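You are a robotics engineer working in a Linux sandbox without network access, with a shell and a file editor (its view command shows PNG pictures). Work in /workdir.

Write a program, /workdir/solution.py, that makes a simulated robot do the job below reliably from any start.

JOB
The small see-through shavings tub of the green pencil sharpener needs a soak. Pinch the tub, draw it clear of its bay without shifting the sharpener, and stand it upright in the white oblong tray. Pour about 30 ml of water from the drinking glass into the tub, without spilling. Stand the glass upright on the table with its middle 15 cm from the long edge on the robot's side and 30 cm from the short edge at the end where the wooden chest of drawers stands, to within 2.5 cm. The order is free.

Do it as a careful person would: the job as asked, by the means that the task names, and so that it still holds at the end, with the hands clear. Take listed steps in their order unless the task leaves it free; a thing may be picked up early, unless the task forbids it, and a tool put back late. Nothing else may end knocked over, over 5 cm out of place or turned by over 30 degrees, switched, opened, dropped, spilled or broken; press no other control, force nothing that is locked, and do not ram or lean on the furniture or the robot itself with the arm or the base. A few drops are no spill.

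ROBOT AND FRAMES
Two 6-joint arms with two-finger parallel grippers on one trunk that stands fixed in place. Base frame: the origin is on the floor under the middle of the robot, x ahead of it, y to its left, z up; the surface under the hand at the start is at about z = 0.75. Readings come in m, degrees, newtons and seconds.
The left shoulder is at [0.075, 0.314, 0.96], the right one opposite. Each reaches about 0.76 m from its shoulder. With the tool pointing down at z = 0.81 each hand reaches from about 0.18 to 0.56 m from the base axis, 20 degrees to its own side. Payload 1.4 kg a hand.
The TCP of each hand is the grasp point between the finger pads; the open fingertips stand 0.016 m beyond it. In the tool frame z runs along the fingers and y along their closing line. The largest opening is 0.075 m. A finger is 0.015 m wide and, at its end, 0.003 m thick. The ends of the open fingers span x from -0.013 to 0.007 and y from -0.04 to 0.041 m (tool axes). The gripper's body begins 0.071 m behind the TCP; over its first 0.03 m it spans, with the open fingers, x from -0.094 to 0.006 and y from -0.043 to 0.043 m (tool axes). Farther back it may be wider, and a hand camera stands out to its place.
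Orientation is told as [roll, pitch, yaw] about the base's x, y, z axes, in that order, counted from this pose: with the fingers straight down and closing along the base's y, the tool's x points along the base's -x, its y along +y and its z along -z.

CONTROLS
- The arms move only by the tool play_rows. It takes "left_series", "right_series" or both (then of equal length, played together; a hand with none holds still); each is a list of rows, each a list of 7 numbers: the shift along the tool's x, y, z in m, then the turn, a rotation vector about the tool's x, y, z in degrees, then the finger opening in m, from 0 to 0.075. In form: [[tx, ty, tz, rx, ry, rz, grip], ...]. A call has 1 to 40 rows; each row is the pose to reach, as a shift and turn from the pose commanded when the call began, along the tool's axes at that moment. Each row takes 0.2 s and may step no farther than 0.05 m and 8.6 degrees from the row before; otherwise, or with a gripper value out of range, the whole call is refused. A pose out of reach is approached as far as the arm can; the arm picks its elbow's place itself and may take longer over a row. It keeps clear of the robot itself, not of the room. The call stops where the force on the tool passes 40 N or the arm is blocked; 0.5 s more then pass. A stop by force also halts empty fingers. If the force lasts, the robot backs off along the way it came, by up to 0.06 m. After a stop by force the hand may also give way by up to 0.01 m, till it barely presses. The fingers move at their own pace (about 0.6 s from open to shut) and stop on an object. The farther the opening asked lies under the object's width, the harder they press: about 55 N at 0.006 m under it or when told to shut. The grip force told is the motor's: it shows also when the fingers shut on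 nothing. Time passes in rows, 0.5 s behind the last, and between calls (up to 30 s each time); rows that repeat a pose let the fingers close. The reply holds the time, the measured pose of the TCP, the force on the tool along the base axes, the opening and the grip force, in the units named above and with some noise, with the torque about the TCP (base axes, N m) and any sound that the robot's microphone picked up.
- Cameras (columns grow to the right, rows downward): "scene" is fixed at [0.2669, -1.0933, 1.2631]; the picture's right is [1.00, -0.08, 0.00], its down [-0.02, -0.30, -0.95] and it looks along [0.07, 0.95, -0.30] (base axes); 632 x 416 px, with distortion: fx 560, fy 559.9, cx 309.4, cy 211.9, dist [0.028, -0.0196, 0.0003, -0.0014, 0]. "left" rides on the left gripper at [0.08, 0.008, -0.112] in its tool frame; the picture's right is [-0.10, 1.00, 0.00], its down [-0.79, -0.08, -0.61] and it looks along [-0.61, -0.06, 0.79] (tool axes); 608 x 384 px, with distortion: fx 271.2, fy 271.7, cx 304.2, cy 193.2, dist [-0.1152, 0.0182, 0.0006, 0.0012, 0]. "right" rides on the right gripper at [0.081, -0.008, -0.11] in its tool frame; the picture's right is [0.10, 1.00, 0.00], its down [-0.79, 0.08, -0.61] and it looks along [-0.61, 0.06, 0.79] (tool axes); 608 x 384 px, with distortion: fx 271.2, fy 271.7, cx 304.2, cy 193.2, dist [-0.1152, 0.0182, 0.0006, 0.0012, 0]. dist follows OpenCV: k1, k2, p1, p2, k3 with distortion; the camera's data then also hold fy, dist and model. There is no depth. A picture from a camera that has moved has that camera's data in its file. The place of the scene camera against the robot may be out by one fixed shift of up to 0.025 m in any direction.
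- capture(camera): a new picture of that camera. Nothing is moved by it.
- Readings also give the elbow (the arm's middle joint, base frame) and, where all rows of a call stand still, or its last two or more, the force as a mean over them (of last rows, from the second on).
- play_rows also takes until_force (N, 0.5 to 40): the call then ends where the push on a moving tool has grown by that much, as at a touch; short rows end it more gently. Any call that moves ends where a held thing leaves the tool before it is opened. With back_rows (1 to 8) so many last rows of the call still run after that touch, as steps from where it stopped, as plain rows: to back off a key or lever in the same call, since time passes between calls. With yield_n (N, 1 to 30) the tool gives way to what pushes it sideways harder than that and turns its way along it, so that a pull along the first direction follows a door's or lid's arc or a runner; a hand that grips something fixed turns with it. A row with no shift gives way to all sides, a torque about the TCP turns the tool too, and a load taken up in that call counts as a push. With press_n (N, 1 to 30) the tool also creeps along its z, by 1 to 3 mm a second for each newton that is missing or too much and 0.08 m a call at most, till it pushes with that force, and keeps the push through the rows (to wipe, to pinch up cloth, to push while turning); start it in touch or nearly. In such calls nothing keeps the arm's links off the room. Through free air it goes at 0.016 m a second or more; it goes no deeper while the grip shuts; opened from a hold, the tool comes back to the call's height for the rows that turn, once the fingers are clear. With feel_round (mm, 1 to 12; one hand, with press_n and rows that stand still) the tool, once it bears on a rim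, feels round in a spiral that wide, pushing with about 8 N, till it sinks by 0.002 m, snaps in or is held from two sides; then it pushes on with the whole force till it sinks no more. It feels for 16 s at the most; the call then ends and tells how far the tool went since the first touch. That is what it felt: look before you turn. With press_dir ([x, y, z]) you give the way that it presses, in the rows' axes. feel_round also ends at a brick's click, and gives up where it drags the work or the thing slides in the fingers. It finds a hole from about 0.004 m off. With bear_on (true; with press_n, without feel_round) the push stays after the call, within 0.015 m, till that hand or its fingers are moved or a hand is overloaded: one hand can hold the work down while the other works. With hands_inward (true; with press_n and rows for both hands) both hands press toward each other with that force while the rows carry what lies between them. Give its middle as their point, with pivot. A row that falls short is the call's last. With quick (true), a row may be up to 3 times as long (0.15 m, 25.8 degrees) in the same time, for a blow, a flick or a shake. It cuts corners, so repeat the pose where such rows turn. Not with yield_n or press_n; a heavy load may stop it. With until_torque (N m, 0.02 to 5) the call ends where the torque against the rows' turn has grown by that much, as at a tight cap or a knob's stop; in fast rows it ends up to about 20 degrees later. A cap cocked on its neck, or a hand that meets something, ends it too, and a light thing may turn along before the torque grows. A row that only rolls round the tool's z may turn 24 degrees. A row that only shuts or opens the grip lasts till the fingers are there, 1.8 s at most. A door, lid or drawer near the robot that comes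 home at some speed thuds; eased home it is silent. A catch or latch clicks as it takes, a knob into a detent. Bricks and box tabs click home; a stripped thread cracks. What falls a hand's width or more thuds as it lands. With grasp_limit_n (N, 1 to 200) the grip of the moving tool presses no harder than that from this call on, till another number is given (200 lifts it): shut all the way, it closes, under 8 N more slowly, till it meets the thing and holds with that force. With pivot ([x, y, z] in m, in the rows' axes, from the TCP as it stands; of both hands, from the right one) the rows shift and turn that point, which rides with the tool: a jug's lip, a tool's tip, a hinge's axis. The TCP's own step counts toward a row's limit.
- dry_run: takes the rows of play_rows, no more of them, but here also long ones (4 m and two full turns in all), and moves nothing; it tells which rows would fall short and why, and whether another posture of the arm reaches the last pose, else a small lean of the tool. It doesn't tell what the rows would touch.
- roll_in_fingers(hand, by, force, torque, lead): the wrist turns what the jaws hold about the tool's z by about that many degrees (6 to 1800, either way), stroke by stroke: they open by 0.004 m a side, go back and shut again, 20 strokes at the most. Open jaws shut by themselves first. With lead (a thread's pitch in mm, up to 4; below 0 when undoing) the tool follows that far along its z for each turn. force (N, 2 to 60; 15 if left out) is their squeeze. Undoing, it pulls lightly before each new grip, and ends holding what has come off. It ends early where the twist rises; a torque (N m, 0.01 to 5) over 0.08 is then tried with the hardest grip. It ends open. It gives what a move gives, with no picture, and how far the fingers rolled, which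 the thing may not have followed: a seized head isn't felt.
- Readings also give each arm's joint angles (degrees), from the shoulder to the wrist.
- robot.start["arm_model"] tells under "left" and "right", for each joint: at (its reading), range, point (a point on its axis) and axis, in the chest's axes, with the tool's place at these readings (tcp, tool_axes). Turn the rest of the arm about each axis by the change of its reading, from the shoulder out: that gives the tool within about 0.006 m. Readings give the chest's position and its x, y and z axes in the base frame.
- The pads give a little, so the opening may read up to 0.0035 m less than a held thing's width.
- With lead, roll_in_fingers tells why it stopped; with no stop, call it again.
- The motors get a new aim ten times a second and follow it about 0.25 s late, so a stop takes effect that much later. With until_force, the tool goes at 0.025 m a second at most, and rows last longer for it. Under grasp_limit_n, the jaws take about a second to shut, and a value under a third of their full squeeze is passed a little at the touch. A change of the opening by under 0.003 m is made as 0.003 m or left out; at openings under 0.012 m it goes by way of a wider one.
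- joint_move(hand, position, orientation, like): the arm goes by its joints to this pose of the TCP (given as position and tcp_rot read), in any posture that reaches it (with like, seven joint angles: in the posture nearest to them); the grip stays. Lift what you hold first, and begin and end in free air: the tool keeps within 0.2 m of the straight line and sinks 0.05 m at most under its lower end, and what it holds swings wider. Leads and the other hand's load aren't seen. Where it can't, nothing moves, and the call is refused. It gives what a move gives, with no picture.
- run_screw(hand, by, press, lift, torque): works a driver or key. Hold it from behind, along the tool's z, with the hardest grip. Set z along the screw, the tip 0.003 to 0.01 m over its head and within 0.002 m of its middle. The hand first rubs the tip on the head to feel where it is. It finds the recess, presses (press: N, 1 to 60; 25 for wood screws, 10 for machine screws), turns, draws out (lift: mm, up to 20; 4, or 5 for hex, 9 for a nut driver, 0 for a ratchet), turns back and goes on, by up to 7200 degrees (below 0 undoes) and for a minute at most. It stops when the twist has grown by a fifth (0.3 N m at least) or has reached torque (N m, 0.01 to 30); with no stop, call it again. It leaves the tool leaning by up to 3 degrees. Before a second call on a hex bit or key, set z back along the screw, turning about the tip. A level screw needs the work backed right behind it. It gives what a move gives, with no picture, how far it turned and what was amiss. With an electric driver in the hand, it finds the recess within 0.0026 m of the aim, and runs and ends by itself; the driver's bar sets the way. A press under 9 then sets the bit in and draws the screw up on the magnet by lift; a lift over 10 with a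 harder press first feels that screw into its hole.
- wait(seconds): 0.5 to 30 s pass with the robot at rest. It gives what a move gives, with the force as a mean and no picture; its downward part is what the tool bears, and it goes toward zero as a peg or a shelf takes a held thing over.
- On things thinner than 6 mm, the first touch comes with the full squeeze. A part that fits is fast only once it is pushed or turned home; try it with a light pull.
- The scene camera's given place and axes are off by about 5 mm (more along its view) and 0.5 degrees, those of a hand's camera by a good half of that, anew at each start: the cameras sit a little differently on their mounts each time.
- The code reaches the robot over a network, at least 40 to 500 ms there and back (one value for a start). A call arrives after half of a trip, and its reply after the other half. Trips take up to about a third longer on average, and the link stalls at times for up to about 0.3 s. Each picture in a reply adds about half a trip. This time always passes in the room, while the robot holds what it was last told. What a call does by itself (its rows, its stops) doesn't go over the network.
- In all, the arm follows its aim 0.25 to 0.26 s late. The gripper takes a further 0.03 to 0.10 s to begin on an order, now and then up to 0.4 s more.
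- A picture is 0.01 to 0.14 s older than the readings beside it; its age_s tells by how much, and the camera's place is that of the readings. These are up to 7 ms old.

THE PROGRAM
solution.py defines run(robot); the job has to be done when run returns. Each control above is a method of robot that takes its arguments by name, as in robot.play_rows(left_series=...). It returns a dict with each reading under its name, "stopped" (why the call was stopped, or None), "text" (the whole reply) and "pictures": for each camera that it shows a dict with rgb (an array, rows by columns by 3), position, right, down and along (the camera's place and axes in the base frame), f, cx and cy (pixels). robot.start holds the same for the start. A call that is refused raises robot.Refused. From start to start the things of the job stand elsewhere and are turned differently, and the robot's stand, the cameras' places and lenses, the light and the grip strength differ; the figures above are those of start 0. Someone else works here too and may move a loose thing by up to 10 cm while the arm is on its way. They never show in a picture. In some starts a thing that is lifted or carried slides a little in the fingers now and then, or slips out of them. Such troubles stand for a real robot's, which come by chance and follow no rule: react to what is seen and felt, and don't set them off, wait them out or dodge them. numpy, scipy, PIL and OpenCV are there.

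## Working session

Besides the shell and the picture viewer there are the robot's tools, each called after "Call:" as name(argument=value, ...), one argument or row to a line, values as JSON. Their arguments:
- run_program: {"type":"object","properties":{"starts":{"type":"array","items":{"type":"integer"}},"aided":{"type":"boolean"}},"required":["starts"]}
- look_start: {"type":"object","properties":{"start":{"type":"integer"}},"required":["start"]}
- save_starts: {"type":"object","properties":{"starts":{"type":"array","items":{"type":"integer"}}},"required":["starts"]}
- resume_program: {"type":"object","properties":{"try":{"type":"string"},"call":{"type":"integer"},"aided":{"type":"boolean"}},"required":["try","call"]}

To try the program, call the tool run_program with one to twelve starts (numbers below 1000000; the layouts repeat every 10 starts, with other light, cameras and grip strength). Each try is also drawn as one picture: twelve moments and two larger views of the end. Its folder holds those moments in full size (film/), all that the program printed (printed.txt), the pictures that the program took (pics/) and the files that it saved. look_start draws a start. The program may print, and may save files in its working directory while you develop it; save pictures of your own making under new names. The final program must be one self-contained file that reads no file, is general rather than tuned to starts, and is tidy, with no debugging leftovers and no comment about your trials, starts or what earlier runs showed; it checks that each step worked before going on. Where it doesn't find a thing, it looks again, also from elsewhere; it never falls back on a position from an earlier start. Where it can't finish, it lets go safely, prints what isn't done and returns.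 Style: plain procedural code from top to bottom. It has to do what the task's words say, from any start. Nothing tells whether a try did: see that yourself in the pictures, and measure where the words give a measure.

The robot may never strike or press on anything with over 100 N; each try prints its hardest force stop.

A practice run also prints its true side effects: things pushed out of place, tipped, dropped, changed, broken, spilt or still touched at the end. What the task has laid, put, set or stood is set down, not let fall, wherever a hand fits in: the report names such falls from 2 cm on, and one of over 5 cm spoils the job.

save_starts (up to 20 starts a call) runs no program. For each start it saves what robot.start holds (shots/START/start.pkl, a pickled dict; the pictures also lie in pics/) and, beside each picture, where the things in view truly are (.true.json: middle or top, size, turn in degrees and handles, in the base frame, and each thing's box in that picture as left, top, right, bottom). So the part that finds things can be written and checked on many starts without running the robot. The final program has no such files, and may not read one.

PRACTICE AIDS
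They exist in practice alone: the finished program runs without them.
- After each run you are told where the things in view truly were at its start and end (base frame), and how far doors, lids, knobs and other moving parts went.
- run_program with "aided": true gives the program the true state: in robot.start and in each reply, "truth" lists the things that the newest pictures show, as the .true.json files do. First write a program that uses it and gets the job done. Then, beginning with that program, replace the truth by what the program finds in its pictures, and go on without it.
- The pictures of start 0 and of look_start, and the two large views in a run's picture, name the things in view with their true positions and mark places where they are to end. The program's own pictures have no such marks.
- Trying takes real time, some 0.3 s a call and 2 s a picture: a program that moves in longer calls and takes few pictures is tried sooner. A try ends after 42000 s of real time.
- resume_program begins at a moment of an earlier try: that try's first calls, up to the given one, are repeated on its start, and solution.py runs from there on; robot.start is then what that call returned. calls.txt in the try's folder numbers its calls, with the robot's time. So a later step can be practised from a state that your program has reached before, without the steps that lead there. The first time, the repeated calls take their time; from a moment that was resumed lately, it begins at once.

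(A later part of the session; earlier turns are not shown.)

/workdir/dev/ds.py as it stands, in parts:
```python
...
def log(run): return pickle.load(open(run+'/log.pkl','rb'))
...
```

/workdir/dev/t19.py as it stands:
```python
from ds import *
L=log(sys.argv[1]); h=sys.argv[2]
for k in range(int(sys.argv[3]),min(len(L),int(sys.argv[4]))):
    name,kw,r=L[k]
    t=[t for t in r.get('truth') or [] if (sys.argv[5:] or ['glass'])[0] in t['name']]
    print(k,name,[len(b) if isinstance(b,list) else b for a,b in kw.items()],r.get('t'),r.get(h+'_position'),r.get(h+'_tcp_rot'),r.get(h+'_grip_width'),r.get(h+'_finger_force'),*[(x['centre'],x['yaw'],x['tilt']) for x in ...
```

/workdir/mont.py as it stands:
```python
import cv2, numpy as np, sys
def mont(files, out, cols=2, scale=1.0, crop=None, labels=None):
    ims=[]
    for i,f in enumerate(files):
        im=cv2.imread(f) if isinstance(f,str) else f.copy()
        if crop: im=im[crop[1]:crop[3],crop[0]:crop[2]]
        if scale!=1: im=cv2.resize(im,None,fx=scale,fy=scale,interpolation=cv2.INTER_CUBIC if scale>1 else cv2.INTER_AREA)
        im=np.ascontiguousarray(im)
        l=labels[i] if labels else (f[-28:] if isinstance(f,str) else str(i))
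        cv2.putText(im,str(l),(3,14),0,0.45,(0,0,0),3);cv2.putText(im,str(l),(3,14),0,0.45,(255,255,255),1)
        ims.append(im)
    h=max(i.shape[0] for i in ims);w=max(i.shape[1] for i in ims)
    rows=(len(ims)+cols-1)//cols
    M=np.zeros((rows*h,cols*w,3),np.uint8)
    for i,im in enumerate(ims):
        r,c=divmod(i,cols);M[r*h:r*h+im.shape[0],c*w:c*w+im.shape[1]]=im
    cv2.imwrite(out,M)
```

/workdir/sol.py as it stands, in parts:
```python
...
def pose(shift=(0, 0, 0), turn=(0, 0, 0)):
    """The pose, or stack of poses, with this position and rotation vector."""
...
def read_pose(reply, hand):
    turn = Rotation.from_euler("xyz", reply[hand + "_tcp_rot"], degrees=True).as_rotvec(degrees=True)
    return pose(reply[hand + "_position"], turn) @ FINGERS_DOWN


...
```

View /workdir/runs/027_start142/film.png

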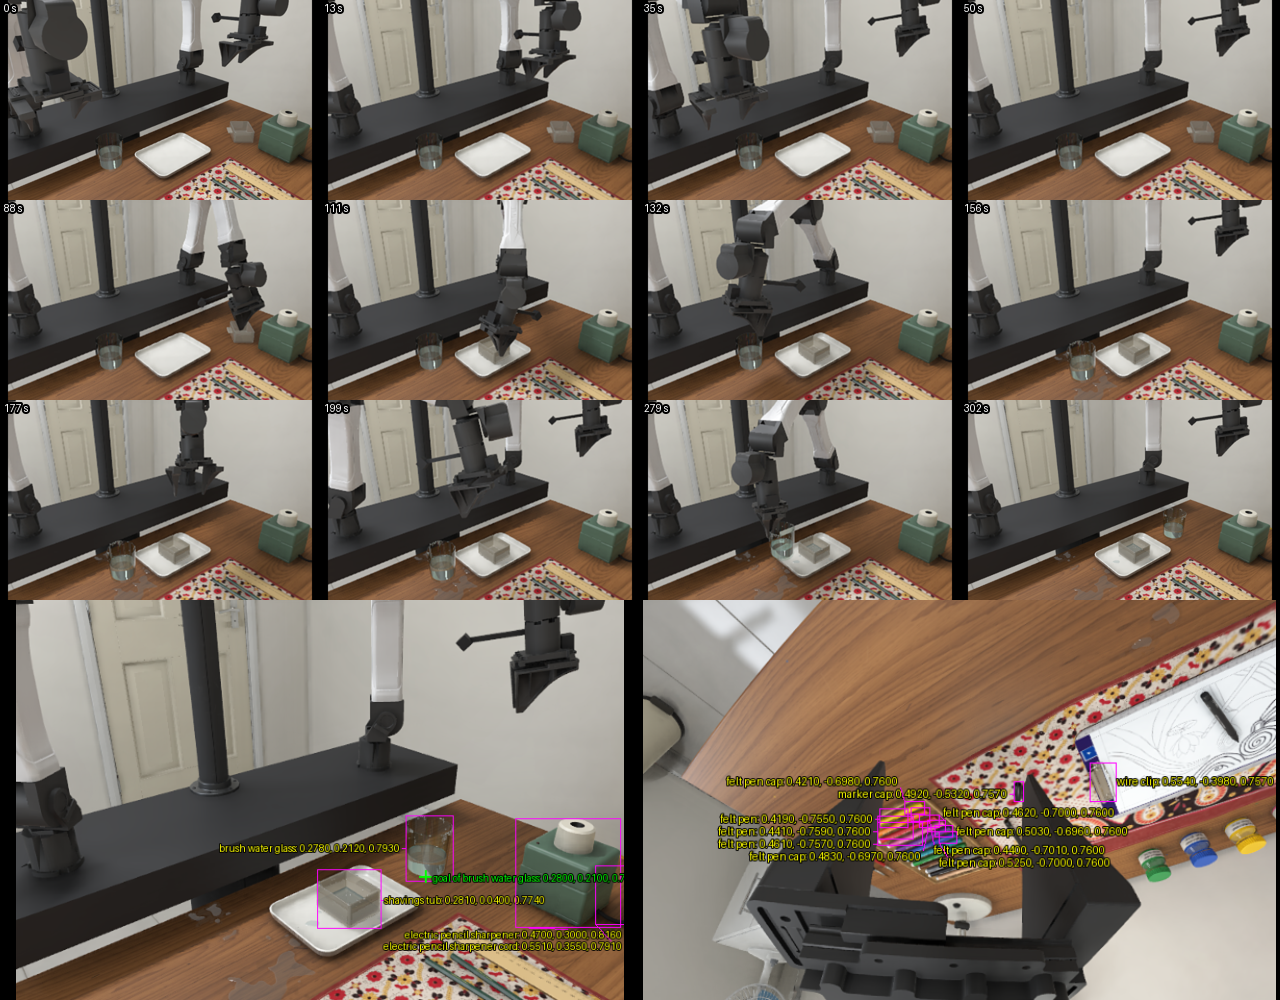

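```bash
cd /workdir/dev; cat ds.py ed.py rec.py; cat > t27.py <<'E'
from ds import *
import glob
import sol
from sol import *
for run in sorted(glob.glob('../runs/%s_*'%sys.argv[1])):
    L=log(run); out=[]
    prev=L[0][2]
    z0={}
    for k,(name,kw,r) in enumerate(L):
        if name=='play_rows':
            h='left' if 'left_series' in kw else 'right'
            rows=np.array(kw[h+'_series'])
            if kw.get('grasp_limit_n')==200: z0[h]=r[h+'_position'][2]; out.append('|')
            elif rows[-1,6]>0.01: z0.pop(h,None)
            elif h in z0:
                T=read_pose(prev,h)
                z=np.array([(T@pose(w[:3],w[3:6]))[2,3] for w in rows])-z0[h]
                out.append('%d:%d(%d>%d)'%(k,len(rows),z.max()*1000,z[-1]*1000))
        if r.get('left_position'): prev=r
    print(run[-3:],*out)
E
python3 t27.py 027; python3 t27.py 025
```

```text
import sys, os, pickle, glob
sys.path.insert(0,'/workdir')
from sol import *
from mont import mont
def log(run): return pickle.load(open(run+'/log.pkl','rb'))
def load(run, fresh=False, nsurvey=10):
    f='/tmp/ds_'+os.path.basename(run)+'.pkl'
    if os.path.exists(f) and not fresh: return pickle.load(open(f,'rb'))
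    V=[];T={}
    for k,(name,kw,r) in enumerate(log(run)):
        if 'left_position' in r: last=r
        T={**T,**{t['name']:t for t in r.get('truth',[])}}
        if name=='capture' and kw['camera']!='scene':
            V.append(((r['pictures'][kw['camera']],last,kw['camera']),T,k))
    w={'held':None,'calibration':np.zeros(42),'camera offset':{h:camera_offset([make_view(*s,np.eye(4)) for s,_,_ in V[:nsurvey] if s[2]==h]) for h in SIDE}}
    V=[dict(view_past_gripper(w,*s),truth=T,call=k) for s,T,k in V]
    map_table(w,V[:nsurvey])
    for v in V[nsurvey:]: locate(w,v)
    pickle.dump((w,V),open(f,'wb')); return w,V
def bgr(v): return v['rgb'][...,::-1].copy()
R7=sorted(glob.glob('/workdir/runs/007_*'))

def draw(v,items,im=None,scale=1):
    im=bgr(v) if im is None else im
    if scale!=1: im=cv2.resize(im,None,fx=scale,fy=scale,interpolation=cv2.INTER_CUBIC)
    for P,c in items:
        for p in (project(v['camera'],P)+.5)*scale-.5:
            if abs(p).max()<9999: cv2.circle(im,(int(p[0]*8),int(p[1]*8)),9,c,-1,cv2.LINE_AA,3)
    return im
def crop(v,im,P,s,scale=1):
    c=(project(v['camera'],np.array(P,float))*scale).clip(0,9999); return cv2.getRectSubPix(im,(int(2*s*scale),)*2,(float(int(c[0]))+.5,float(int(c[1]))+.5))

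import sol as _sol
class End(BaseException): pass
class Replay:
    Refused=type('Refused',(Exception,),{})
    def __init__(s,run): s.L=log(run); s.start=s.L[0][2]; s.k=0
    def __getattr__(s,name):
        def f(**kw):
            s.k+=1
            if s.k>=len(s.L) or s.L[s.k][0]!=name: raise End(s.k)
            _sol._LOG.append(s.L[s.k]); return s.L[s.k][2]
        return f
def replay(run,say=None):
    """runs sol's program on logged replies; gives world, {call: view}"""
    W=[];V={}; nw,vp=_sol.new_world,_sol.view_past_gripper; r=Replay(run); _sol._LOG[:]=[r.L[0]]; _sol._OUT[0]=say
    ids={id(x[2]['pictures'][x[1]['camera']]):k for k,x in enumerate(r.L) if x[0]=='capture'}
    _sol.new_world=lambda rb:(W.append(nw(rb)),W[0])[1]
    def vp2(w,p,*a):
        v=vp(w,p,*a); k=ids[id(p)]; V[k]=v; v['truth']={t['name']:t for t in r.L[k][2].get('truth') or []}; return v
    _sol.view_past_gripper=vp2
    try: _sol._inner(r)
    except (End,Trouble) as e: print('replay ended',repr(e))
    finally: _sol.new_world,_sol.view_past_gripper=nw,vp
    return W[0],V
def outline_points(v,name,f):
    P=FIXED_OUTLINES[name][0] if name in FIXED_OUTLINES else glass_outline(v,f['pose'][None],np.array([f['level']]))[0][0]
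    return apply(f['pose'],P)
def fits_picture(run,names=('glass',),size=110,scale=1.5,cols=4,calls=None):
    L=log(run); ims=[];lab=[]
    for k,(name,cam,f,*_) in pickle.load(open(run+'/keep.pkl','rb'))['fit']:
        if name not in names or (calls and k not in calls): continue
        h=L[k][1]['camera']; last=[x[2] for x in L[:k] if 'left_position' in x[2]][-1]
        v=make_view(L[k][2]['pictures'][h],last,h,np.eye(4)); v['camera']=cam; P=outline_points(v,name,f)
        ims.append(crop(v,draw(v,[(P,(0,255,0))],scale=scale),P.mean(0),size,scale)); lab.append(f'{k} {name} {f["score"]:.2f}')
    mont(ims,'/workdir/v/a.png',cols,labels=lab)

def kept(run,names=('tub','glass','tray')):
    """(call, name, view, fit, last reply, truth) for each fit that the run kept"""
    L=log(run); out=[]
    for k,(name,cam,f,*more) in pickle.load(open(run+'/keep.pkl','rb')).get('fit',[]):
        if name not in names: continue
        while L[k][0]!='capture': k-=1
        h=L[k][1]['camera']; last=[x[2] for x in L[:k] if 'left_position' in x[2]][-1]
        v=view_past_gripper({'held':None,'camera offset':{h:more[0] if more else np.eye(4)}},L[k][2]['pictures'][h],last,h); v['camera']=cam
        t=[t for t in L[k][2].get('truth') or [] if name in t['name']]
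        out.append((k,name,v,f,last,t[0] if t else None))
    return out
def sub(p,*pairs):
    p='/workdir/src/'+p; s=open(p).read()
    for a,b in pairs:
        assert a in s,(p,a); s=s.replace(a,b)
    open(p,'w').write(s)
def between(p,a,b,new):
    p='/workdir/src/'+p; s=open(p).read(); i=s.index(a); j=s.index(b,i) if b else len(s); open(p,'w').write(s[:i]+new+s[j:])


# ---- development wrapper
import pickle as _pickle, time as _time, traceback as _tb
MM = np.array([1000, 1000, 1000, 1, 1, 1])
np.set_printoptions(legacy='1.25', suppress=True, precision=3, linewidth=200)
_LOG = []
_OUT = [None]
_KEEP = {}
def note(*a):
    if _OUT[0]:
        print(f'[{len(_LOG) - 1}]', *[round(float(x), 4) if isinstance(x, (float, np.floating)) else x for x in a], file=_OUT[0], flush=True)
def keep(name, value):
    _KEEP.setdefault(name, []).append((len(_LOG) - 1, value))
def truth(name):
    for _, _, r in _LOG[::-1]:
        for x in r.get('truth') or []:
            if x['name'] == name:
                return x
class _Rec:
    def __init__(self, robot):
        self._r = robot; self.start = robot.start; _LOG.append(('start', {}, robot.start))
    def __getattr__(self, name):
        f = getattr(self._r, name)
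        if name == 'Refused':
            return f
        def call(**kw):
            r = f(**kw); _LOG.append((name, kw, r))
            odd = [l for l in r['text'].split('\n') if not l.startswith(('t:', 'left_', 'right_', 'chest', 'left joints', 'right joints', 'taken'))]
            if odd or r['stopped']:
                note('!!', r['stopped'], odd)
            return r
        return call
_inner = globals().get('probe') or globals().get('run')
def run(robot):
    _OUT[0] = open('say.txt', 'w')
    try:
        _inner(_Rec(robot))
    except Exception as e:
        note(_tb.format_exc()); print('CRASH', repr(e)[:100])
    finally:
        note('cpu', _time.process_time())
        _pickle.dump(_LOG, open('log.pkl', 'wb')); _pickle.dump(_KEEP, open('keep.pkl', 'wb'))
140 | 52:8(57>57) 54:17(31>22) 57:14(83>83) 59:3(57>52) 61:21(76>30) 64:15(59>26) 66:4(16>2) 67:2(12>12) 68:2(5>5) 69:5(1>-6) 70:9(-2>-17)
141 | 54:8(53>53) 56:15(24>18) 59:14(80>80) 61:3(55>50) 62:2(70>70) 63:2(63>63) 65:21(70>24) 68:24(74>20) 70:4(23>9) 71:5(0>-8) 72:8(-3>-15)
142 | 55:8(54>54) 57:15(158>49) | 92:8(59>59) 94:40(33>19) 97:17(81>81) 99:3(57>52) 100:2(66>66) 102:21(68>21) 105:26(73>23) 107:3(18>10) 108:5(8>0) 109:3(3>2)
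143 | 50:8(64>64) 52:29(60>38) 55:17(93>89) 57:3(67>61) 58:2(76>76) 59:2(71>71) 61:21(72>49) 64:21(87>28) 66:4(24>7) 67:2(15>15) 68:5(2>-6) 69:3(2>0)
144 | 51:8(57>57) 53:17(23>22) 56:14(93>93) 58:2(62>62) 60:21(85>30) 63:20(72>28) 65:4(26>12) 66:5(11>3) 67:8(6>-6)
145 | 51:7(56>56) 53:23(38>22) 56:15(90>90) 58:3(62>58) 59:2(76>76) 60:2(73>73) 62:21(70>19) 65:16(80>33) 67:4(23>8) 68:5(10>2) 69:9(3>-11)
146 | 53:7(56>56) 55:12(32>21) 58:17(83>82) 60:3(59>53) 62:21(74>29) 65:20(74>24) 67:4(23>8) 68:5(5>-2) 69:6(-1>-10)
147 | 53:7(51>51) 55:16(41>33) 58:13(87>87) 60:3(62>57) 62:21(77>30) 65:18(74>31) 67:4(21>7) 68:2(16>16) 69:5(3>-4) 70:7(2>-8)
148 | 53:7(60>60) 55:13(28>22) 58:17(88>79) 60:3(69>64) 61:2(69>69) 63:21(77>26) 66:20(62>34) 68:4(26>13) 69:2(17>17) 70:5(11>3) 71:7(5>-5)
149 | 56:7(52>52) 58:12(68>49) 61:17(81>80) 63:3(65>60) 64:2(68>68) 66:21(68>48) 69:40(253>35) 71:4(24>9) 72:2(19>19) 73:2(17>17) 74:2(15>15) 75:5(7>-2) 76:5(5>-1)
100 | 50:8(58>58) 52:19(62>43) 55:13(89>89) 57:3(58>53) 59:21(77>56) 62:16(95>26) 64:4(16>2) 65:5(4>-3) 66:9(-1>-16)
101 | 52:8(58>58) 54:18(64>41) 57:13(84>75) 59:3(64>58) 60:2(68>68) 62:21(72>49) 65:18(77>16) 67:4(17>1) 68:2(4>4) 69:2(8>8) 70:5(-6>-15) 71:9(-6>-19) | 109:8(60>60) 111:23(56>36) 114:15(90>79) 116:3(72>66) 118:21(86>60) 121:23(85>37) 123:4(11>-3) 124:5(4>-4) 125:7(-1>-10)
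102 | 53:8(62>62) 55:16(70>48) 58:13(83>83) 60:2(51>51) 61:2(67>67) 63:21(61>42) 66:14(76>22) 68:4(15>0) 69:2(7>7) 70:5(-4>-13) 71:3(-6>-8) | 109:7(50>50) 111:14(64>45) 114:17(85>85) 116:3(59>54) 118:21(71>53) 121:14(79>24) 123:4(16>2) 124:5(1>-6) 125:3(-1>-3)
103 | 55:8(59>59) 57:23(61>40) 60:14(85>77) 62:3(66>60) 63:2(65>65) 65:21(73>50) 68:30(74>17) 70:4(16>1) 71:5(0>-8) 72:3(-5>-7)
104 | 50:8(57>57) 52:18(70>42) 55:14(97>89) 57:3(73>68) 58:2(79>79) 60:21(78>49) 63:16(83>26) 65:4(27>13) 66:5(10>2) 67:8(4>-9)Traceback (most recent call last):
  File "/workdir/dev/t27.py", line 6, in <module>
    L=log(run); out=[]
  File "/workdir/dev/ds.py", line 5, in log
    def log(run): return pickle.load(open(run+'/log.pkl','rb'))
                                     ~~~~^^^^^^^^^^^^^^^^^^^^^
FileNotFoundError: [Errno 2] No such file or directory: '../runs/025_start105/log.pkl'
```

```bash
cd /workdir/dev; python3 t19.py ../runs/027_start149 right 64 78 | cut -c1-200;python3 t19.py ../runs/027_start149 left 64 78 | cut -c1-200; grep -E '\] (pour|in hand|TROUBLE|!!|grasp|goal|find)' ../runs/027_start149/say.txt | cut -c1-200
```

```text
64 play_rows [2] 157.7 [0.26, -0.2101, 0.8902] [-43.4, 0.8, 46.2] 0.0053 53.3 ([0.256, -0.221, 0.84], -172.0, 45) 
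65 wait [2] 160.2 [0.26, -0.2101, 0.8903] [-43.4, 0.8, 46.2] 0.0053 53.0 ([0.256, -0.22, 0.84], -172.0, 45) 
66 play_rows [21] 165.0 [0.2683, -0.2279, 0.8842] [-3.9, -17.0, 42.0] 0.0053 53.4 ([0.249, -0.202, 0.848], -176.0, 1) 
67 wait [2] 167.6 [0.2683, -0.228, 0.8838] [-3.8, -16.9, 41.9] 0.0053 53.7 ([0.249, -0.202, 0.848], -176.0, 1) 
68 capture ['right'] None None None None None ([0.249, -0.202, 0.848], -176.0, 1) 
69 play_rows [40] 178.3 [0.3055, 0.1179, 0.8631] [-4.4, -17.4, 92.1] 0.0053 53.5 ([0.278, 0.108, 0.821], -126.0, 1) 
70 capture ['right'] None None None None None ([0.278, 0.108, 0.821], -126.0, 1) 
71 play_rows [4] 180.5 [0.3065, 0.1186, 0.84] [-4.4, -17.2, 92.2] 0.0053 53.1 ([0.279, 0.109, 0.799], -126.0, 1) 
72 play_rows [2] 181.4 [0.3037, 0.1174, 0.8402] [-3.8, -16.7, 92.0] 0.0053 53.4 ([0.277, 0.107, 0.799], -126.0, 1) 
73 play_rows [2] 182.4 [0.3047, 0.1221, 0.8427] [-4.6, -17.4, 92.3] 0.0053 53.2 ([0.278, 0.112, 0.801], -126.0, 1) 
74 play_rows [2] 183.3 [0.3047, 0.1199, 0.8415] [-4.2, -17.2, 91.7] 0.0053 52.9 ([0.276, 0.111, 0.8], -126.0, 1) 
75 play_rows [5] 184.9 [0.304, 0.1185, 0.8341] [-3.9, -17.2, 91.6] 0.0053 53.2 ([0.275, 0.109, 0.793], -126.0, 1) 
76 play_rows [5] 186.4 [0.304, 0.1182, 0.8336] [-3.9, -17.1, 91.7] 0.0053 53.2 ([0.275, 0.109, 0.793], -126.0, 1) 
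77 play_rows [4] 188.1 [0.3031, 0.117, 0.8295] [-3.8, -16.5, 91.6] 0.0362 0.0 ([0.278, 0.11, 0.793], -125.0, 0) 
64 play_rows [2] 157.7 [0.2399, 0.4914, 0.9952] [0.1, -10.5, 39.9] 0.075 0.1 ([0.256, -0.221, 0.84], -172.0, 45) 
65 wait [2] 160.2 [0.2399, 0.4914, 0.9952] [0.1, -10.5, 39.9] 0.075 0.1 ([0.256, -0.22, 0.84], -172.0, 45) 
66 play_rows [21] 165.0 [0.2399, 0.4913, 0.9952] [0.1, -10.5, 39.9] 0.075 0.1 ([0.249, -0.202, 0.848], -176.0, 1) 
67 wait [2] 167.6 [0.2399, 0.4913, 0.9952] [0.1, -10.5, 39.9] 0.075 0.1 ([0.249, -0.202, 0.848], -176.0, 1) 
68 capture ['right'] None None None None None ([0.249, -0.202, 0.848], -176.0, 1) 
69 play_rows [40] 178.3 [0.2398, 0.4913, 0.9953] [0.1, -10.6, 39.9] 0.075 0.1 ([0.278, 0.108, 0.821], -126.0, 1) 
70 capture ['right'] None None None None None ([0.278, 0.108, 0.821], -126.0, 1) 
71 play_rows [4] 180.5 [0.2398, 0.4913, 0.9953] [0.1, -10.6, 39.9] 0.075 0.1 ([0.279, 0.109, 0.799], -126.0, 1) 
72 play_rows [2] 181.4 [0.2398, 0.4913, 0.9953] [0.1, -10.6, 39.9] 0.075 0.0 ([0.277, 0.107, 0.799], -126.0, 1) 
73 play_rows [2] 182.4 [0.2398, 0.4913, 0.9953] [0.1, -10.6, 39.9] 0.075 0.0 ([0.278, 0.112, 0.801], -126.0, 1) 
74 play_rows [2] 183.3 [0.2398, 0.4913, 0.9953] [0.1, -10.6, 39.9] 0.075 0.0 ([0.276, 0.111, 0.8], -126.0, 1) 
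75 play_rows [5] 184.9 [0.2398, 0.4913, 0.9953] [0.1, -10.6, 39.9] 0.075 0.2 ([0.275, 0.109, 0.793], -126.0, 1) 
76 play_rows [5] 186.4 [0.2398, 0.4913, 0.9953] [0.1, -10.6, 39.9] 0.075 0.0 ([0.275, 0.109, 0.793], -126.0, 1) 
77 play_rows [4] 188.1 [0.2398, 0.4913, 0.9953] [0.1, -10.6, 39.9] 0.075 0.1 ([0.278, 0.11, 0.793], -125.0, 0) 
[24] goal [0.264 0.11 ] sharpener [ 0.001 -0.   ]
[24] find tray [(0.68, 0), (0.5, 28), (0.43, 46), (0.48, 42), (0.38, 67), (0.47, 12), (0.25, 431), (0.31, 171)] [ 0.194 -0.162  0.75 ] 0.0002 0.6807 0.0033
[24] find glass [(0.46, 0), (0.15, 458), (0.13, 554), (0.12, 455), (0.46, 0), (0.11, 343), (0.13, 558), (0.1, 359)] [ 0.283 -0.317  0.75 ] 0.0432 0.4633 0.0007
[24] find tub [(0.58, 0), (0.58, 0), (0.25, 61), (0.21, 76), (0.18, 117), (0.16, 473), (0.58, 0), (0.19, 64)] [0.354 0.134 0.75 ] -0.0 0.5769 0.0088
[24] grasp tub 3.3958 right pitch 15 yaw 3
[45] grasp glass 4.5561 right pitch 15 yaw 160
[65] pour 0 (110, 20, True) V 112.7958 ready 44.557 steepest 70.4757 now 44.6174 true 45
[68] in hand 37.0784
[79] poured 34.6917
```

```bash
cd /workdir; cat src/b_locate.py src/c_fit.py src/d_things.py
```

```text
# ---------------------------------------------------------------- pictures, and where they were taken from

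def project(camera, points):
    local = (points - camera[:3, 3]) @ camera[:3, :3]
    return local[..., :2] / np.maximum(local[..., 2:], 1e-3) * FOCAL + CENTRE


def on_table(camera, pixels):
    rays = np.column_stack([(pixels - CENTRE) / FOCAL, np.ones(len(pixels))]) @ camera[:3, :3].T
    return camera[:3, 3] + rays * (TABLE_Z - camera[2, 3]) / rays[:, 2:]


def blur(image, sigma):
    return cv2.GaussianBlur(image, (0, 0), sigma)


def blank_out(mask, camera, corners, margin):
    """Clears the part of the mask that a convex body covers."""
    a, b = np.triu_indices(len(corners))
    points = np.linspace(corners[a], corners[b], 40).reshape(-1, 3)
    points = points[apply(inv(camera), points)[:, 2] > 0.01]
    if len(points):
        hull = cv2.convexHull(project(camera, points).astype(np.int32))
        cv2.fillConvexPoly(mask, hull, 0)
        cv2.polylines(mask, [hull], True, 0, 2 * margin)


def gripper_parts(opening):
    """The two fingers and the body, as convex sets of points in the tool frame."""
    finger = np.array([(0.007, 0, 0.016), (0.007, 0.003, 0.016), (-0.006, 0, 0.014), (0.007, 0.024, -0.050),
                       (0.007, 0.024, -0.065), (0.007, 0, -0.065), (-0.07, 0, -0.065)]) + (0, opening / 2, 0)
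    return [finger, finger * (1, -1, 1), box_corners((-0.094, -0.05, -0.13), (0.007, 0.05, -0.06))]


def make_view(picture, reply, hand, offset):
    lens = np.array([[picture["f"], 0, picture["cx"]], [0, picture.get("fy", picture["f"]), picture["cy"]], [0, 0, 1]])
    distortion = np.array(picture.get("dist", np.zeros(5)), float)
    u, v = cv2.initUndistortRectifyMap(lens, distortion, None, PINHOLE, PICTURE, cv2.CV_32FC1)
    raw = np.asarray(picture["rgb"])
    rgb = cv2.remap(raw, u, v, cv2.INTER_CUBIC, borderMode=cv2.BORDER_REPLICATE)
    axes = Rotation.from_matrix(np.column_stack([picture["right"], picture["down"], picture["along"]]))
    read = read_pose(reply, hand)
    mount = offset @ inv(read) @ pose(picture["position"], axes.as_rotvec(degrees=True))
    clear = ((u > 2) & (v > 2) & (u < raw.shape[1] - 3) & (v < raw.shape[0] - 3)).astype(np.uint8)
    return {"hand": hand, "read": read, "mount": mount, "error": np.zeros(6), "camera": read @ mount,
            "rgb": rgb, "clear": clear}


def log_colour(view):
    return np.log(view["rgb"].astype(np.float32) + 8)


def view_past_gripper(world, picture, reply, hand):
    view = dict(make_view(picture, reply, hand, world["camera offset"][hand]), load=load_of(world, hand))
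    for part in gripper_parts(reply[hand + "_grip_width"]):
        blank_out(view["clear"], view["mount"], part, 4)
    return view


def from_above(view, image, z=TABLE_Z):
    """The image redrawn on the grid (rows along x, columns along y), as if it all lay at height z."""
    camera = view["camera"]
    to_ray = np.column_stack([(0, CELL, 0), (CELL, 0, 0), np.append(GRID_ORIGIN, z) - camera[:3, 3]])
    warp = PINHOLE @ camera[:3, :3].T @ to_ray
    rows, columns = np.ogrid[:GRID_SHAPE[0], :GRID_SHAPE[1]]
    top = cv2.warpPerspective(image, warp, GRID_SHAPE[::-1], flags=cv2.INTER_LINEAR | cv2.WARP_INVERSE_MAP)
    top[warp[2, 0] * columns < -warp[2, 1] * rows - warp[2, 2]] = 0
    return top


def grid_points(cells, z=TABLE_Z):
    return np.column_stack([GRID_ORIGIN + CELL * cells, np.full(len(cells), z)])


def redness(view):
    return blur(log_colour(view) @ np.float32([1, 0, -1]), 1)


def table_pattern(view):
    """The fine pattern of the table top from above, and how sharply the view shows each cell (0 to 100)."""
    x, y, z = view["camera"][:3, 3] - np.append(GRID_ORIGIN, TABLE_Z)
    rows, columns = np.ogrid[:GRID_SHAPE[0], :GRID_SHAPE[1]]
    sharpness = (FOCAL * CELL * z / ((rows * CELL - x) ** 2 + z * z + (columns * CELL - y) ** 2)).astype(np.float32)
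    red = redness(view)
    pale = np.uint8(red < max(0.2, np.percentile(red[view["clear"] > 0], 85) - 0.42))  # the tray, the floor and such
    clear = view["clear"] * (1 - cv2.dilate(cv2.erode(pale, np.ones((13, 13))), np.ones((25, 25))))
    blank_out(clear, view["camera"], BEAM_PLACE + corners_of("beam"), 4)
    seen = (from_above(view, clear) * (sharpness > 0.27)).astype(np.float32)
    light = from_above(view, blur(log_colour(view) @ np.float32([0.5, 0.35, 0.15]), 0.6))
    pattern = (blur(light, 1) - blur(light * seen, 4) / (blur(seen, 4) + 1e-6)) * seen
    pattern /= np.sqrt(cv2.blur(pattern * pattern, (15, 15)) + 0.012 ** 2)
    seen = cv2.erode(seen, np.ones((5, 5)))
    return np.int8((30 * pattern * seen).round().clip(-127, 127)), np.uint8(100 * seen * np.minimum(sharpness, 1))


def match_patches(first, second, reach, half, stride):
    """Patches of one table pattern, where they lie in another, and in which direction that is sure."""
    shared = cv2.erode(np.uint8((first[1] > 0) & (second[1] > 0)), np.ones((2 * half + 1, 2 * half + 1)))
    edge = half + reach
    found = []
    for i, j in edge + stride * np.argwhere(shared[edge:-edge:stride, edge:-edge:stride]):
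        likeness = cv2.matchTemplate(np.float32(second[0][i - edge:i + edge + 1, j - edge:j + edge + 1]),
                                     np.float32(first[0][i - half:i + half + 1, j - half:j + half + 1]), cv2.TM_CCOEFF_NORMED)
        _, best, _, (x, y) = cv2.minMaxLoc(likeness)
        if best < 0.42 or min(x, y) < 1 or max(x, y) >= 2 * reach:
            continue
        near = likeness[y - 1:y + 2, x - 1:x + 2]
        skew = (near[0, 2] + near[2, 0] - near[0, 0] - near[2, 2]) / 4
        peak = np.array([[2 * best - near[0, 1] - near[2, 1], skew], [skew, 2 * best - near[1, 0] - near[1, 2]]])
        if np.linalg.det(peak) > 1e-5:
            fine = np.linalg.solve(2 * peak, [near[2, 1] - near[0, 1], near[1, 2] - near[1, 0]]).clip(-1, 1)
            sure = np.linalg.cholesky(peak / np.trace(peak))
            found.append([i, j, *(fine + (i + y - reach, j + x - reach)), *sure.ravel()])
    found = np.reshape(found, (-1, 8))
    return grid_points(found[:, :2]), grid_points(found[:, 2:4]), found[:, 4:].reshape(-1, 2, 2)


def mismatch(camera_a, camera_b, pixels_a, pixels_b, sure):
    """How far apart two cameras put the same spots of the table, per metre of their height."""
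    gap = on_table(camera_a, pixels_a) - on_table(camera_b, pixels_b)
    return np.einsum("ni,nij->nj", gap[:, :2], sure) * 2 / (camera_a[2, 3] + camera_b[2, 3] - 2 * TABLE_Z)


def error_covariance(views):
    modes = np.vstack([error_modes(view["hand"], view["read"], view["load"]) for view in views])
    return modes, modes @ modes.T + np.diag(np.tile([0.001] * 3 + [0.25] * 3, len(views)) ** 2)


def set_error(view, error):
    view["error"] = error
    view["camera"] = nudged(view["read"], error) @ view["mount"]


def adjust(views, links, expected, covariance, tolerances):
    """Shifts and turns the views till the linked spots agree. Links to a view not listed hold it still."""
    steps = np.diag([1e-5] * 3 + [1e-3] * 3)
    place = {id(view): 6 * k + np.arange(6) for k, view in enumerate(views)}
    prior = np.linalg.inv(covariance)
    for tolerance in tolerances:
        errors = np.concatenate([view["error"] for view in views])
        stiffness, pull, agreeing = prior.copy(), prior @ (errors - expected), 0
        varied = {id(view): nudged(view["read"], view["error"] + steps) @ view["mount"] for view in views}
        for a, b, *spots in links:
            gap = mismatch(a["camera"], b["camera"], *spots)
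            slopes = [mismatch(camera, b["camera"], *spots) for camera in varied[id(a)]]
            slopes += [mismatch(a["camera"], camera, *spots) for camera in varied.get(id(b), [])]
            slopes = (np.stack(slopes, -1) - gap[..., None]) / np.resize(steps.diagonal(), len(slopes))
            size = np.linalg.norm(gap, axis=1) / tolerance
            weight = 1 / ((1 + size ** 2) * max(tolerance, 0.002)) ** 2
            index = np.concatenate([place[id(view)] for view in (a, b) if id(view) in place])
            stiffness[np.ix_(index, index)] += np.einsum("n,nki,nkj->ij", weight, slopes, slopes)
            pull[index] += np.einsum("n,nki,nk->i", weight, slopes, gap)
            agreeing += np.sum(size < 1.5)
        for view, error in zip(views, (errors - np.linalg.solve(stiffness, pull)).reshape(-1, 6)):
            set_error(view, error)
    return agreeing


def link(a, b, pattern_a, pattern_b, *search):
    here, there, sure = match_patches(pattern_a, pattern_b, *search)
    return a, b, project(a["camera"], here), project(b["camera"], there), sure


def calibrate(world):
    """Estimates the arms' errors from all the views that have been located."""
    modes, covariance = error_covariance(world["located"])
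    errors = np.concatenate([view["error"] for view in world["located"]])
    world["calibration"] = modes.T @ np.linalg.solve(covariance, errors)


def map_table(world, views):
    """Locates the views against each other and merges them into one pattern of the table top."""
    _, covariance = error_covariance(views)
    for reach, half, stride in ((45, 32, 40), (30, 28, 36), (25, 24, 28), (22, 24, 24), (10, 24, 24), (4, 24, 24)):
        patterns = [table_pattern(view) for view in views]
        links = [link(views[i], views[j], patterns[i], patterns[j], reach, half, stride)
                 for i in range(len(views)) for j in range(i)]
        agreeing = adjust(views, links, 0, covariance, np.geomspace(reach * 0.002, 0.0015, 12))
    if agreeing < max(150, 0.5 * sum(len(entry[2]) for entry in links)):
        raise Trouble("the pictures of the table top do not fit together")
    patterns = [table_pattern(view) for view in views]
    weight = sum(np.float32(sharpness) ** 2 for _, sharpness in patterns)
    world["pattern"] = sum(pattern * np.float32(sharpness) ** 2 for pattern, sharpness in patterns) / (weight + 1e-6), weight
    world["located"] = [{key: view[key] for key in ("hand", "read", "load", "error")} for view in views]
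    calibrate(world)
    note("map", agreeing, sum(len(entry[2]) for entry in links))  #DEV


def locate(world, view):
    """Finds where a new view was taken from, by the calibration and the pattern of the table top."""
    expected = reading_error(world, view["hand"], view["read"])
    overhead = {"camera": pose((0.4, 0, TABLE_Z + 0.3)) @ FINGERS_DOWN}
    covariance = np.diag([0.002] * 3 + [0.5] * 3) ** 2
    set_error(view, expected)
    for reach in (14, 4):
        spots = link(view, overhead, table_pattern(view), world["pattern"], reach, 16, 14)
        agreeing = adjust([view], [spots], expected, covariance, np.geomspace(reach * 0.002, 0.002, 8))
    note("locate", view["hand"], agreeing, len(spots[2]), (view["error"] - expected) * MM)  #DEV
    if agreeing < max(10, 0.6 * len(spots[2])):
        set_error(view, expected)
    else:
        world["located"].append({key: view[key] for key in ("hand", "read", "load", "error")})
        calibrate(world)


def take_picture(world, hand):
    return world["robot"].capture(camera=hand)["pictures"][hand], world["reply"], hand


def look(world, hand):
    view = view_past_gripper(world, *take_picture(world, hand))
    locate(world, view)
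    return view


# ---------------------------------------------------------------- fitting outlines to pictures

def edge_fields(view):
    """The view's edges, sharp and blurred. Each pixel: twice the edge's direction as a vector, and visibility."""
    if "edges" not in view:
        mix = np.float32([[0.45, 0.8, 0.5], [0.25, -0.8, 0.0], [0.1, 0.0, -0.5]])
        smooth = blur(log_colour(view) @ mix, 0.9)
        du, dv = (cv2.Sobel(smooth, -1, *order, scale=1 / 8) for order in ((1, 0), (0, 1)))
        energy = (du * du + dv * dv).sum(2)
        scale = view["clear"] / (0.6 * energy + 0.8 * blur(energy, 3) + 0.02 ** 2)
        field = np.dstack([(dv * dv - du * du).sum(2) * scale, -2 * (du * dv).sum(2) * scale, view["clear"]])
        view["edges"] = [np.int16(EDGE_SCALE * blur(field, sigma)) for sigma in (0.5, 2.5)]
    return view["edges"]


def sample(image, pixels):
    pixels = pixels.clip(-9, 9999).astype(np.float32)
    return cv2.remap(image, pixels[..., 0], pixels[..., 1], cv2.INTER_LINEAR)


def edge_support(view, frames, points, tangents, blurred=False):
    """How well edges follow an outline at each of its points, and whether the point is in sight.

    The outline is given in its own frame; frames is a stack of poses to try it at.
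    """
    local = inv(view["camera"]) @ frames
    turn = local[:, :3, :3].transpose(0, 2, 1)
    at, along = points @ turn + local[:, None, :3, 3], tangents @ turn
    ray = at[..., :2] / np.maximum(at[..., 2:], 1e-3)
    u, v = np.moveaxis(along[..., :2] - ray * along[..., 2:], -1, 0)
    edge = sample(edge_fields(view)[blurred], ray * FOCAL + CENTRE) / EDGE_SCALE
    return (edge[..., 0] * (u * u - v * v) + edge[..., 1] * 2 * u * v) / (u * u + v * v + 0.01), edge[..., 2]


def strokes(lines, spacing):
    """Points along straight lines, and their tangents."""
    points, tangents = [], []
    for a, b in np.array(lines, float):
        count = max(1, round(np.linalg.norm(b - a) / spacing))
        points += [a + (b - a) * (k + 0.5) / count for k in range(count)]
        tangents += [unit(b - a)] * count
    return np.array(points), np.array(tangents)


def best_fit(score, spread, rounds=18, tries=240):
    """The parameters, of about the size of spread, that score(parameters, blurred) likes best."""
    random = np.random.default_rng(0)
    mean, covariance = np.zeros(len(spread)), np.eye(len(spread))
    for k in range(rounds):
        guesses = random.multivariate_normal(mean, covariance, tries)
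        guesses[0] = mean
        merit = score(guesses * spread, k < rounds // 4) - 0.002 * (guesses ** 2).sum(1)
        best = guesses[np.argsort(-merit)[:tries // 12]]
        covariance = 0.3 * covariance + 0.7 * (best - mean).T @ (best - mean) / len(best)
        mean = best.mean(0)
    return mean * spread


def camera_offset(views):
    """How far a hand's camera sits from its given place, judged by where it sees the open fingers."""
    outer = [(0.007, y, z) for y, z in ((0.0375, 0.015), (0.040, 0.015), (0.0436, -0.005), (0.0463, -0.015), (0.059, -0.045))]
    inner = [(x, 0.0375, z) for x, z in ((0.005, 0.015), (-0.005, 0.0127), (-0.010, 0.0075), (-0.025, -0.0154))]
    lines = np.array([line for edge in (outer, inner) for line in zip(edge, edge[1:])])
    outline = strokes([*lines, *(lines * (1, -1, 1))], 0.003)

    def score(shifts, blurred):
        return np.mean([edge_support(view, view["read"] @ pose(-shifts), *outline, blurred)[0] for view in views], (0, 2))

    return pose(best_fit(score, [0.004] * 3))


# ---------------------------------------------------------------- the things and how they are found

def rectangle(half_x, half_y, z, corner):
    return [line for s in (-1, 1) for line in (((corner - half_x, s * half_y, z), (half_x - corner, s * half_y, z)),
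                                               ((s * half_x, corner - half_y, z), (s * half_x, half_y - corner, z)))]


def tub_lines():
    x, y, top = SIZES["tub"]
    uprights = [((a, b, 0.002), (a, b, top)) for a in (0.001 - x, x - 0.001) for b in (0.001 - y, y - 0.001)]
    return rectangle(x, y, top, 0.004) + rectangle(x, y, 0.0005, 0.004) + uprights


FIXED_OUTLINES = {"tub": strokes(tub_lines(), 0.011), "tray": strokes(rectangle(*SIZES["tray"], 0.018), 0.013)}


def glass_outline(view, frames, levels):
    """The water's surface, floor and sides and the glass's sides and rim, as this view sees them."""
    eye, up = (inv(frames) @ view["camera"][:, 3]).T[..., None], frames[:, 2].T[..., None]
    facing = np.arctan2(eye[1], eye[0])
    ring = facing + np.radians(np.arange(5, 360, 10))
    grazing = np.arccos(np.clip((GLASS_RADIUS + GLASS_TAPER * eye[2]) / np.hypot(eye[0], eye[1]), -1, 1))
    flanks, part = facing + grazing * np.repeat([-1, 1], 8), np.tile(np.linspace(0.06, 0.94, 8), 2)

    def surface(angle):
        rise = up[0] * np.cos(angle) + up[1] * np.sin(angle)
        z = (up[2] * levels[:, None] - GLASS_RADIUS * rise) / (up[2] + GLASS_TAPER * rise)
        return z.clip(GLASS_FLOOR, GLASS_HEIGHT)

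    points, tangents = [], []
    for angle, z, wall, runs in ((ring, surface(ring), 0, "level"),
                                 (facing + np.radians(np.arange(-68, 69, 8)), GLASS_FLOOR, 0, "round"),
                                 (flanks, GLASS_FLOOR + part * (surface(flanks) - GLASS_FLOOR), 0, "up"),
                                 (flanks, GLASS_HEIGHT * 0.55 * part, GLASS_WALL, "up"),
                                 (flanks, GLASS_HEIGHT * (0.55 + 0.45 * part), GLASS_WALL, "up"),
                                 (ring, GLASS_HEIGHT, GLASS_WALL, "round")):
        c, s, one = np.cos(angle), np.sin(angle), np.ones_like(angle)
        radius = GLASS_RADIUS + GLASS_TAPER * z + wall
        points.append(np.dstack([radius * c, radius * s, z * one]))
        if runs == "up":
            tangents.append(np.dstack([GLASS_TAPER * c, GLASS_TAPER * s, one]))
        else:
            axis = frames[:, None, 2, :3] if runs == "level" else UP
            tangents.append(unit(np.cross(axis, np.dstack([c, s, -GLASS_TAPER * one]))))
    return np.hstack(points), np.hstack(tangents)


def likeness(views, name, frames, levels, blurred):
    """How well the views show the thing at each of these poses: about 0 for not at all, 0.6 for plainly."""
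    support, seen = np.zeros(len(frames)), np.zeros(len(frames))
    for view in views:
        near = np.all(np.abs(project(view["camera"], frames[:, :3, 3]) - CENTRE) < 1.3 * CENTRE, axis=1)
        if near.any():
            outline = FIXED_OUTLINES.get(name) or glass_outline(view, frames[near], levels[near])
            edges, visible = edge_support(view, frames[near], *outline, blurred)
            support[near] += edges.mean(1)
            seen[near] += visible.mean(1)
    return support / (seen + 0.15 + 0.08 * len(views))


def refit(views, name, frame, level, spread, pivot=np.eye(4), **effort):
    """Fits a thing near a guess of its pose and water level. It may shift and turn about the pivot."""
    def placed(change):
        return frame @ pivot @ pose(change[..., :3], change[..., 3:6]) @ inv(pivot), level + change[..., 6]

    def score(changes, blurred):
        return likeness(views, name, *placed(changes), blurred)

    change = best_fit(score, np.array(spread), **effort)
    return dict(zip(("pose", "level"), placed(change)), score=score(change[None], False)[0])


def find(views, name, low, high):
    """Searches a rectangle of the table for a thing that stands about upright. None if it is not seen."""
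    yaws, levels = {"tub": (np.arange(0, 180, 12), [0]), "tray": (np.arange(0, 180, 6), [0]),
                    "glass": ([0], np.arange(0.022, 0.065, 0.008))}[name]
    places = np.mgrid[low[0]:high[0]:0.006, low[1]:high[1]:0.006, TABLE_Z:1].reshape(3, -1).T
    kinds = [(yaw, level) for yaw in yaws for level in levels]
    batches = np.array_split(places, len(places) // 800 + 1)
    scores = np.block([[likeness(views, name, pose(batch, yaw * UP), np.full(len(batch), level), True) for batch in batches]
                       for yaw, level in kinds])
    fits = []
    for _ in range(8):
        kind, place = np.unravel_index(scores.argmax(), scores.shape)
        yaw, level = kinds[kind]
        fits.append(refit(views, name, pose(places[place], yaw * UP), level, STANDING_SPREAD, rounds=12, tries=120))
        scores[:, np.linalg.norm(places - places[place], axis=1) < 0.015] = -1
    best = max(fits, key=lambda fit: fit["score"])
    if name != "tray" and len(views) > 1:
        leaning = max((refit(views, name, fit["pose"], fit["level"], LEANING_SPREAD) for fit in fits), key=lambda fit: fit["score"])
        best = leaning if leaning["score"] > best["score"] + 0.03 else best
    note("find", name, [(round(f["score"], 2), int(1000 * np.linalg.norm(difference(f["pose"], best["pose"])[:2]))) for f in fits], best["pose"][:3, 3], best["level"], best["score"], tilt_of(best["pose"]))  #DEV
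    return best if best["score"] > (FOUND if len(views) > 1 else FOUND_AT_A_GLANCE) else None


def table_edge(views, outward, offsets, stretch):
    """The line at which the reddish wood ends, on the side that faces the given heading: its normal and offset."""
    line = strokes([((0, stretch[0], 0), (0, stretch[1], 0))], 0.012)
    reds = [redness(view) for view in views]

    def score(guesses, blurred):
        frames = pose(turn=guesses[:, 1:] * UP) @ pose(guesses[:, :1] * (1, 0, 0) + TABLE_Z * UP)
        sides = [(line[0] + (x, 0, 0)) @ frames[:, :3, :3].transpose(0, 2, 1) + frames[:, None, :3, 3] for x in (-0.005, 0.005)]
        total, seen = 0, 0.5
        for view, red in zip(views, reds):
            edges, visible = edge_support(view, frames, *line, blurred)
            inside, outside = (sample(red, project(view["camera"], points)) for points in sides)
            total = total + (0.4 * edges + visible * np.clip(1.5 * (inside - outside), -0.6, 0.6)).mean(1)
            seen = seen + visible.mean(1)
        return total / seen

    guesses = np.mgrid[offsets[0]:offsets[1]:0.003, outward - 8:outward + 8:0.5].reshape(2, -1).T
    rough = guesses[score(guesses, True).argmax()]
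    best = rough + best_fit(lambda changes, blurred: score(rough + changes, blurred), [0.002, 0.3], rounds=8, tries=60)
    note("edge", best, score(best[None], False), score(guesses[abs(guesses[:, 0] - best[0]) > 0.03], True).max())  #DEV
    if score(best[None], False)[0] < 0.3:
        raise Trouble("an edge of the table is not to be seen")
    return pose(turn=best[1] * UP)[:2, 0], best[0]


def find_beam(views):
    """The beam's place. The frame of the pictures may lie a centimetre off the robot's own."""
    front, end, top = SIZES["beam"]
    outline = strokes([((front, -end, z), (front, end, z)) for z in (0, top)], 0.02)
    frames = pose(BEAM_PLACE + np.arange(-0.03, 0.03, 0.001)[:, None] * (1, 0, 0))
    return {"pose": frames[sum(edge_support(view, frames, *outline)[0].sum(1) for view in views).argmax()]}


def find_sharpener(views):
    """The place that looks green from every side, at the height of the sharpener's foot as at that of its lid."""
    greens = []
    for view in views:
        red, green, blue = np.moveaxis(blur(log_colour(view), 1.5), -1, 0)
        greens.append(np.float32((green > red + 0.03) & (green > (red + blue) / 2 + 0.08)) * view["clear"])
    shares = [sum(from_above(view, green, z) for view, green in zip(views, greens))
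              / (0.5 + sum(from_above(view, np.float32(view["clear"]), z) for view in views))
              for z in TABLE_Z + np.array([0.01, 0.05, 0.09])]
    _, best, _, cell = cv2.minMaxLoc(cv2.blur(np.min(shares, axis=0), (95, 95)))
    note("sharpener", best)  #DEV
    if best < 0.1:
        raise Trouble("the sharpener is not to be seen")
    return {"pose": pose(grid_points(np.array([cell[::-1]]))[0])}


def water_volume(level, tilt=0.0):
    """What the glass holds at this tilt when the surface crosses its axis at this level."""
    z, step = np.linspace(GLASS_FLOOR, GLASS_HEIGHT, 400, endpoint=False, retstep=True)
    radius = GLASS_RADIUS + GLASS_TAPER * (z + step / 2)
    dry = np.clip((z + step / 2 - level) / (radius * np.tan(np.radians(max(tilt, 1.0)))), -1, 1)
    return 1e6 * step * np.sum(radius ** 2 * (np.arccos(dry) - dry * np.sqrt(1 - dry ** 2)))
```

```bash
cd /workdir; cd dev; cat t26.py; grep -n "def route" -A 16 ../src/e_plan.py | head -30
```

```text
from t8 import *
sol._OUT[0]=None
def rand(seed):
    rng=np.random.default_rng(seed); U=rng.uniform
    while True:
        c=(rng.choice([.25,.25,.3,.35,.4,.45]),rng.choice([-.4,-.35,-.3,-.25]))
        l=((c[0]+U(-.04,.17),c[1]+U(.44,.7),U(0,360)),(c[0]+U(-.05,.04),c[1]+U(.18,.35),U(0,180)),(c[0]+U(-.075,.08),c[1]+U(-.03,.13)),c)
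        w=mk(*l); T=w['things']
        if min(room(w,apply(T[n]['pose'],BODY_POINTS[n]),(n,)) for n in ('tub','glass'))>.001 and room(w,apply(w['goal'],BODY_POINTS['glass']),('tub','glass'))>0 and apply(T['tray']['pose'],corners_of('tray'))[:,0].min()>c[0]-.15: return l,w
def plan(w):
    P={h:hand_pose(0.24, 0.49 * SIDE[h], 0.99, 40 * SIDE[h], 10) for h in SIDE}; out=[]
    st=stands_in_tray(w); h,g,s=best_grasp(w,'tub',lambda h,g:best_stand(w,h,'tub',g,st)[0]); c,e=best_stand(w,h,'tub',g,st)
    route(w,h,P[h],s@inv(g)@BACKED_OFF); w['held']=dict(name='tub',hand=h,grip=g,weight=.2); route(w,h,pose(.04*UP)@s@inv(g),pose(.03*UP)@e@inv(g))
    w['held']=None; w['things']['tub']['pose']=e; route(w,h,e@inv(g)@BACKED_OFF,P[h]); out+=[h[0],round(c,1)]
    ng=stands_near_goal(w)
    h,g,s=best_grasp(w,'glass',lambda h,g:best_way_to_pour(w,h,g)[0]+best_stand(w,h,'glass',g,ng)[0])
    c,y=best_way_to_pour(w,h,g); c2,e=best_stand(w,h,'glass',g,ng)
    route(w,h,P[h],s@inv(g)@BACKED_OFF); w['held']=dict(name='glass',hand=h,grip=g,weight=2.6)
    r=route(w,h,pose((.025,0,.04))@s@inv(g),tipped_tool(w,y,0)); r2=route(w,h,tipped_tool(w,y,0),pose(.03*UP)@e@inv(g))
    w['held']=None; w['things']['glass']['pose']=e; route(w,h,e@inv(g)@BACKED_OFF,P[h])
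    return out+[h[0],y,round(c,1),round(c2,1),'off',int(1000*np.linalg.norm(difference(e,w['goal'])[:2])),'carry',[int(1000*(max((t@g)[2,3] for t in x)-.75)) for x in (r,r2)]]
if __name__=='__main__':
  for seed in range(int(sys.argv[1]),int(sys.argv[2])):
    l,w=rand(seed)
    try: o=plan(w); print(seed,'ok' if o[4]<5 and o[7]<16 and max(o[9])<90 else 'HM',*o)
    except Trouble as x: print(seed,'FAIL',x,[np.round(a,3).tolist() for a in l])
142:def route(world, hand, start, goal):
143-    """Waypoints to the goal, as low as the things in between allow."""
144-    held, points, ignored = world["held"], HAND_POINTS, ()
145-    if held and held["hand"] == hand:
146-        points, ignored = np.vstack([points, apply(held["grip"], BODY_POINTS[held["name"]])]), (held["name"],)
147-    for needed in np.clip(room_for_hand(world, hand, [goal], points, ignored) - 0.001, 0.004, (0.018, 0.008)):
148-        for rises in sorted(np.mgrid[0:0.2:0.015, 0:0.2:0.015].reshape(2, -1).T, key=np.linalg.norm):
149-            first, last = pose(rises[:, None] * UP) @ [start, goal]
150-            way = [first] + sweep(hand, first, last, 25)
151-            if (min(arm_posture(hand, tool)[2] for tool in way) >= min(0, arm_posture(hand, start)[2])
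152-                    and room_for_hand(world, hand, way, points, ignored) >= needed):
153-                return [first, last, goal]
154-    raise Trouble(f"the {hand} arm has no free way")
155-
156-
157-# ---------------------------------------------------------------- how water leaves the glass
158-
```

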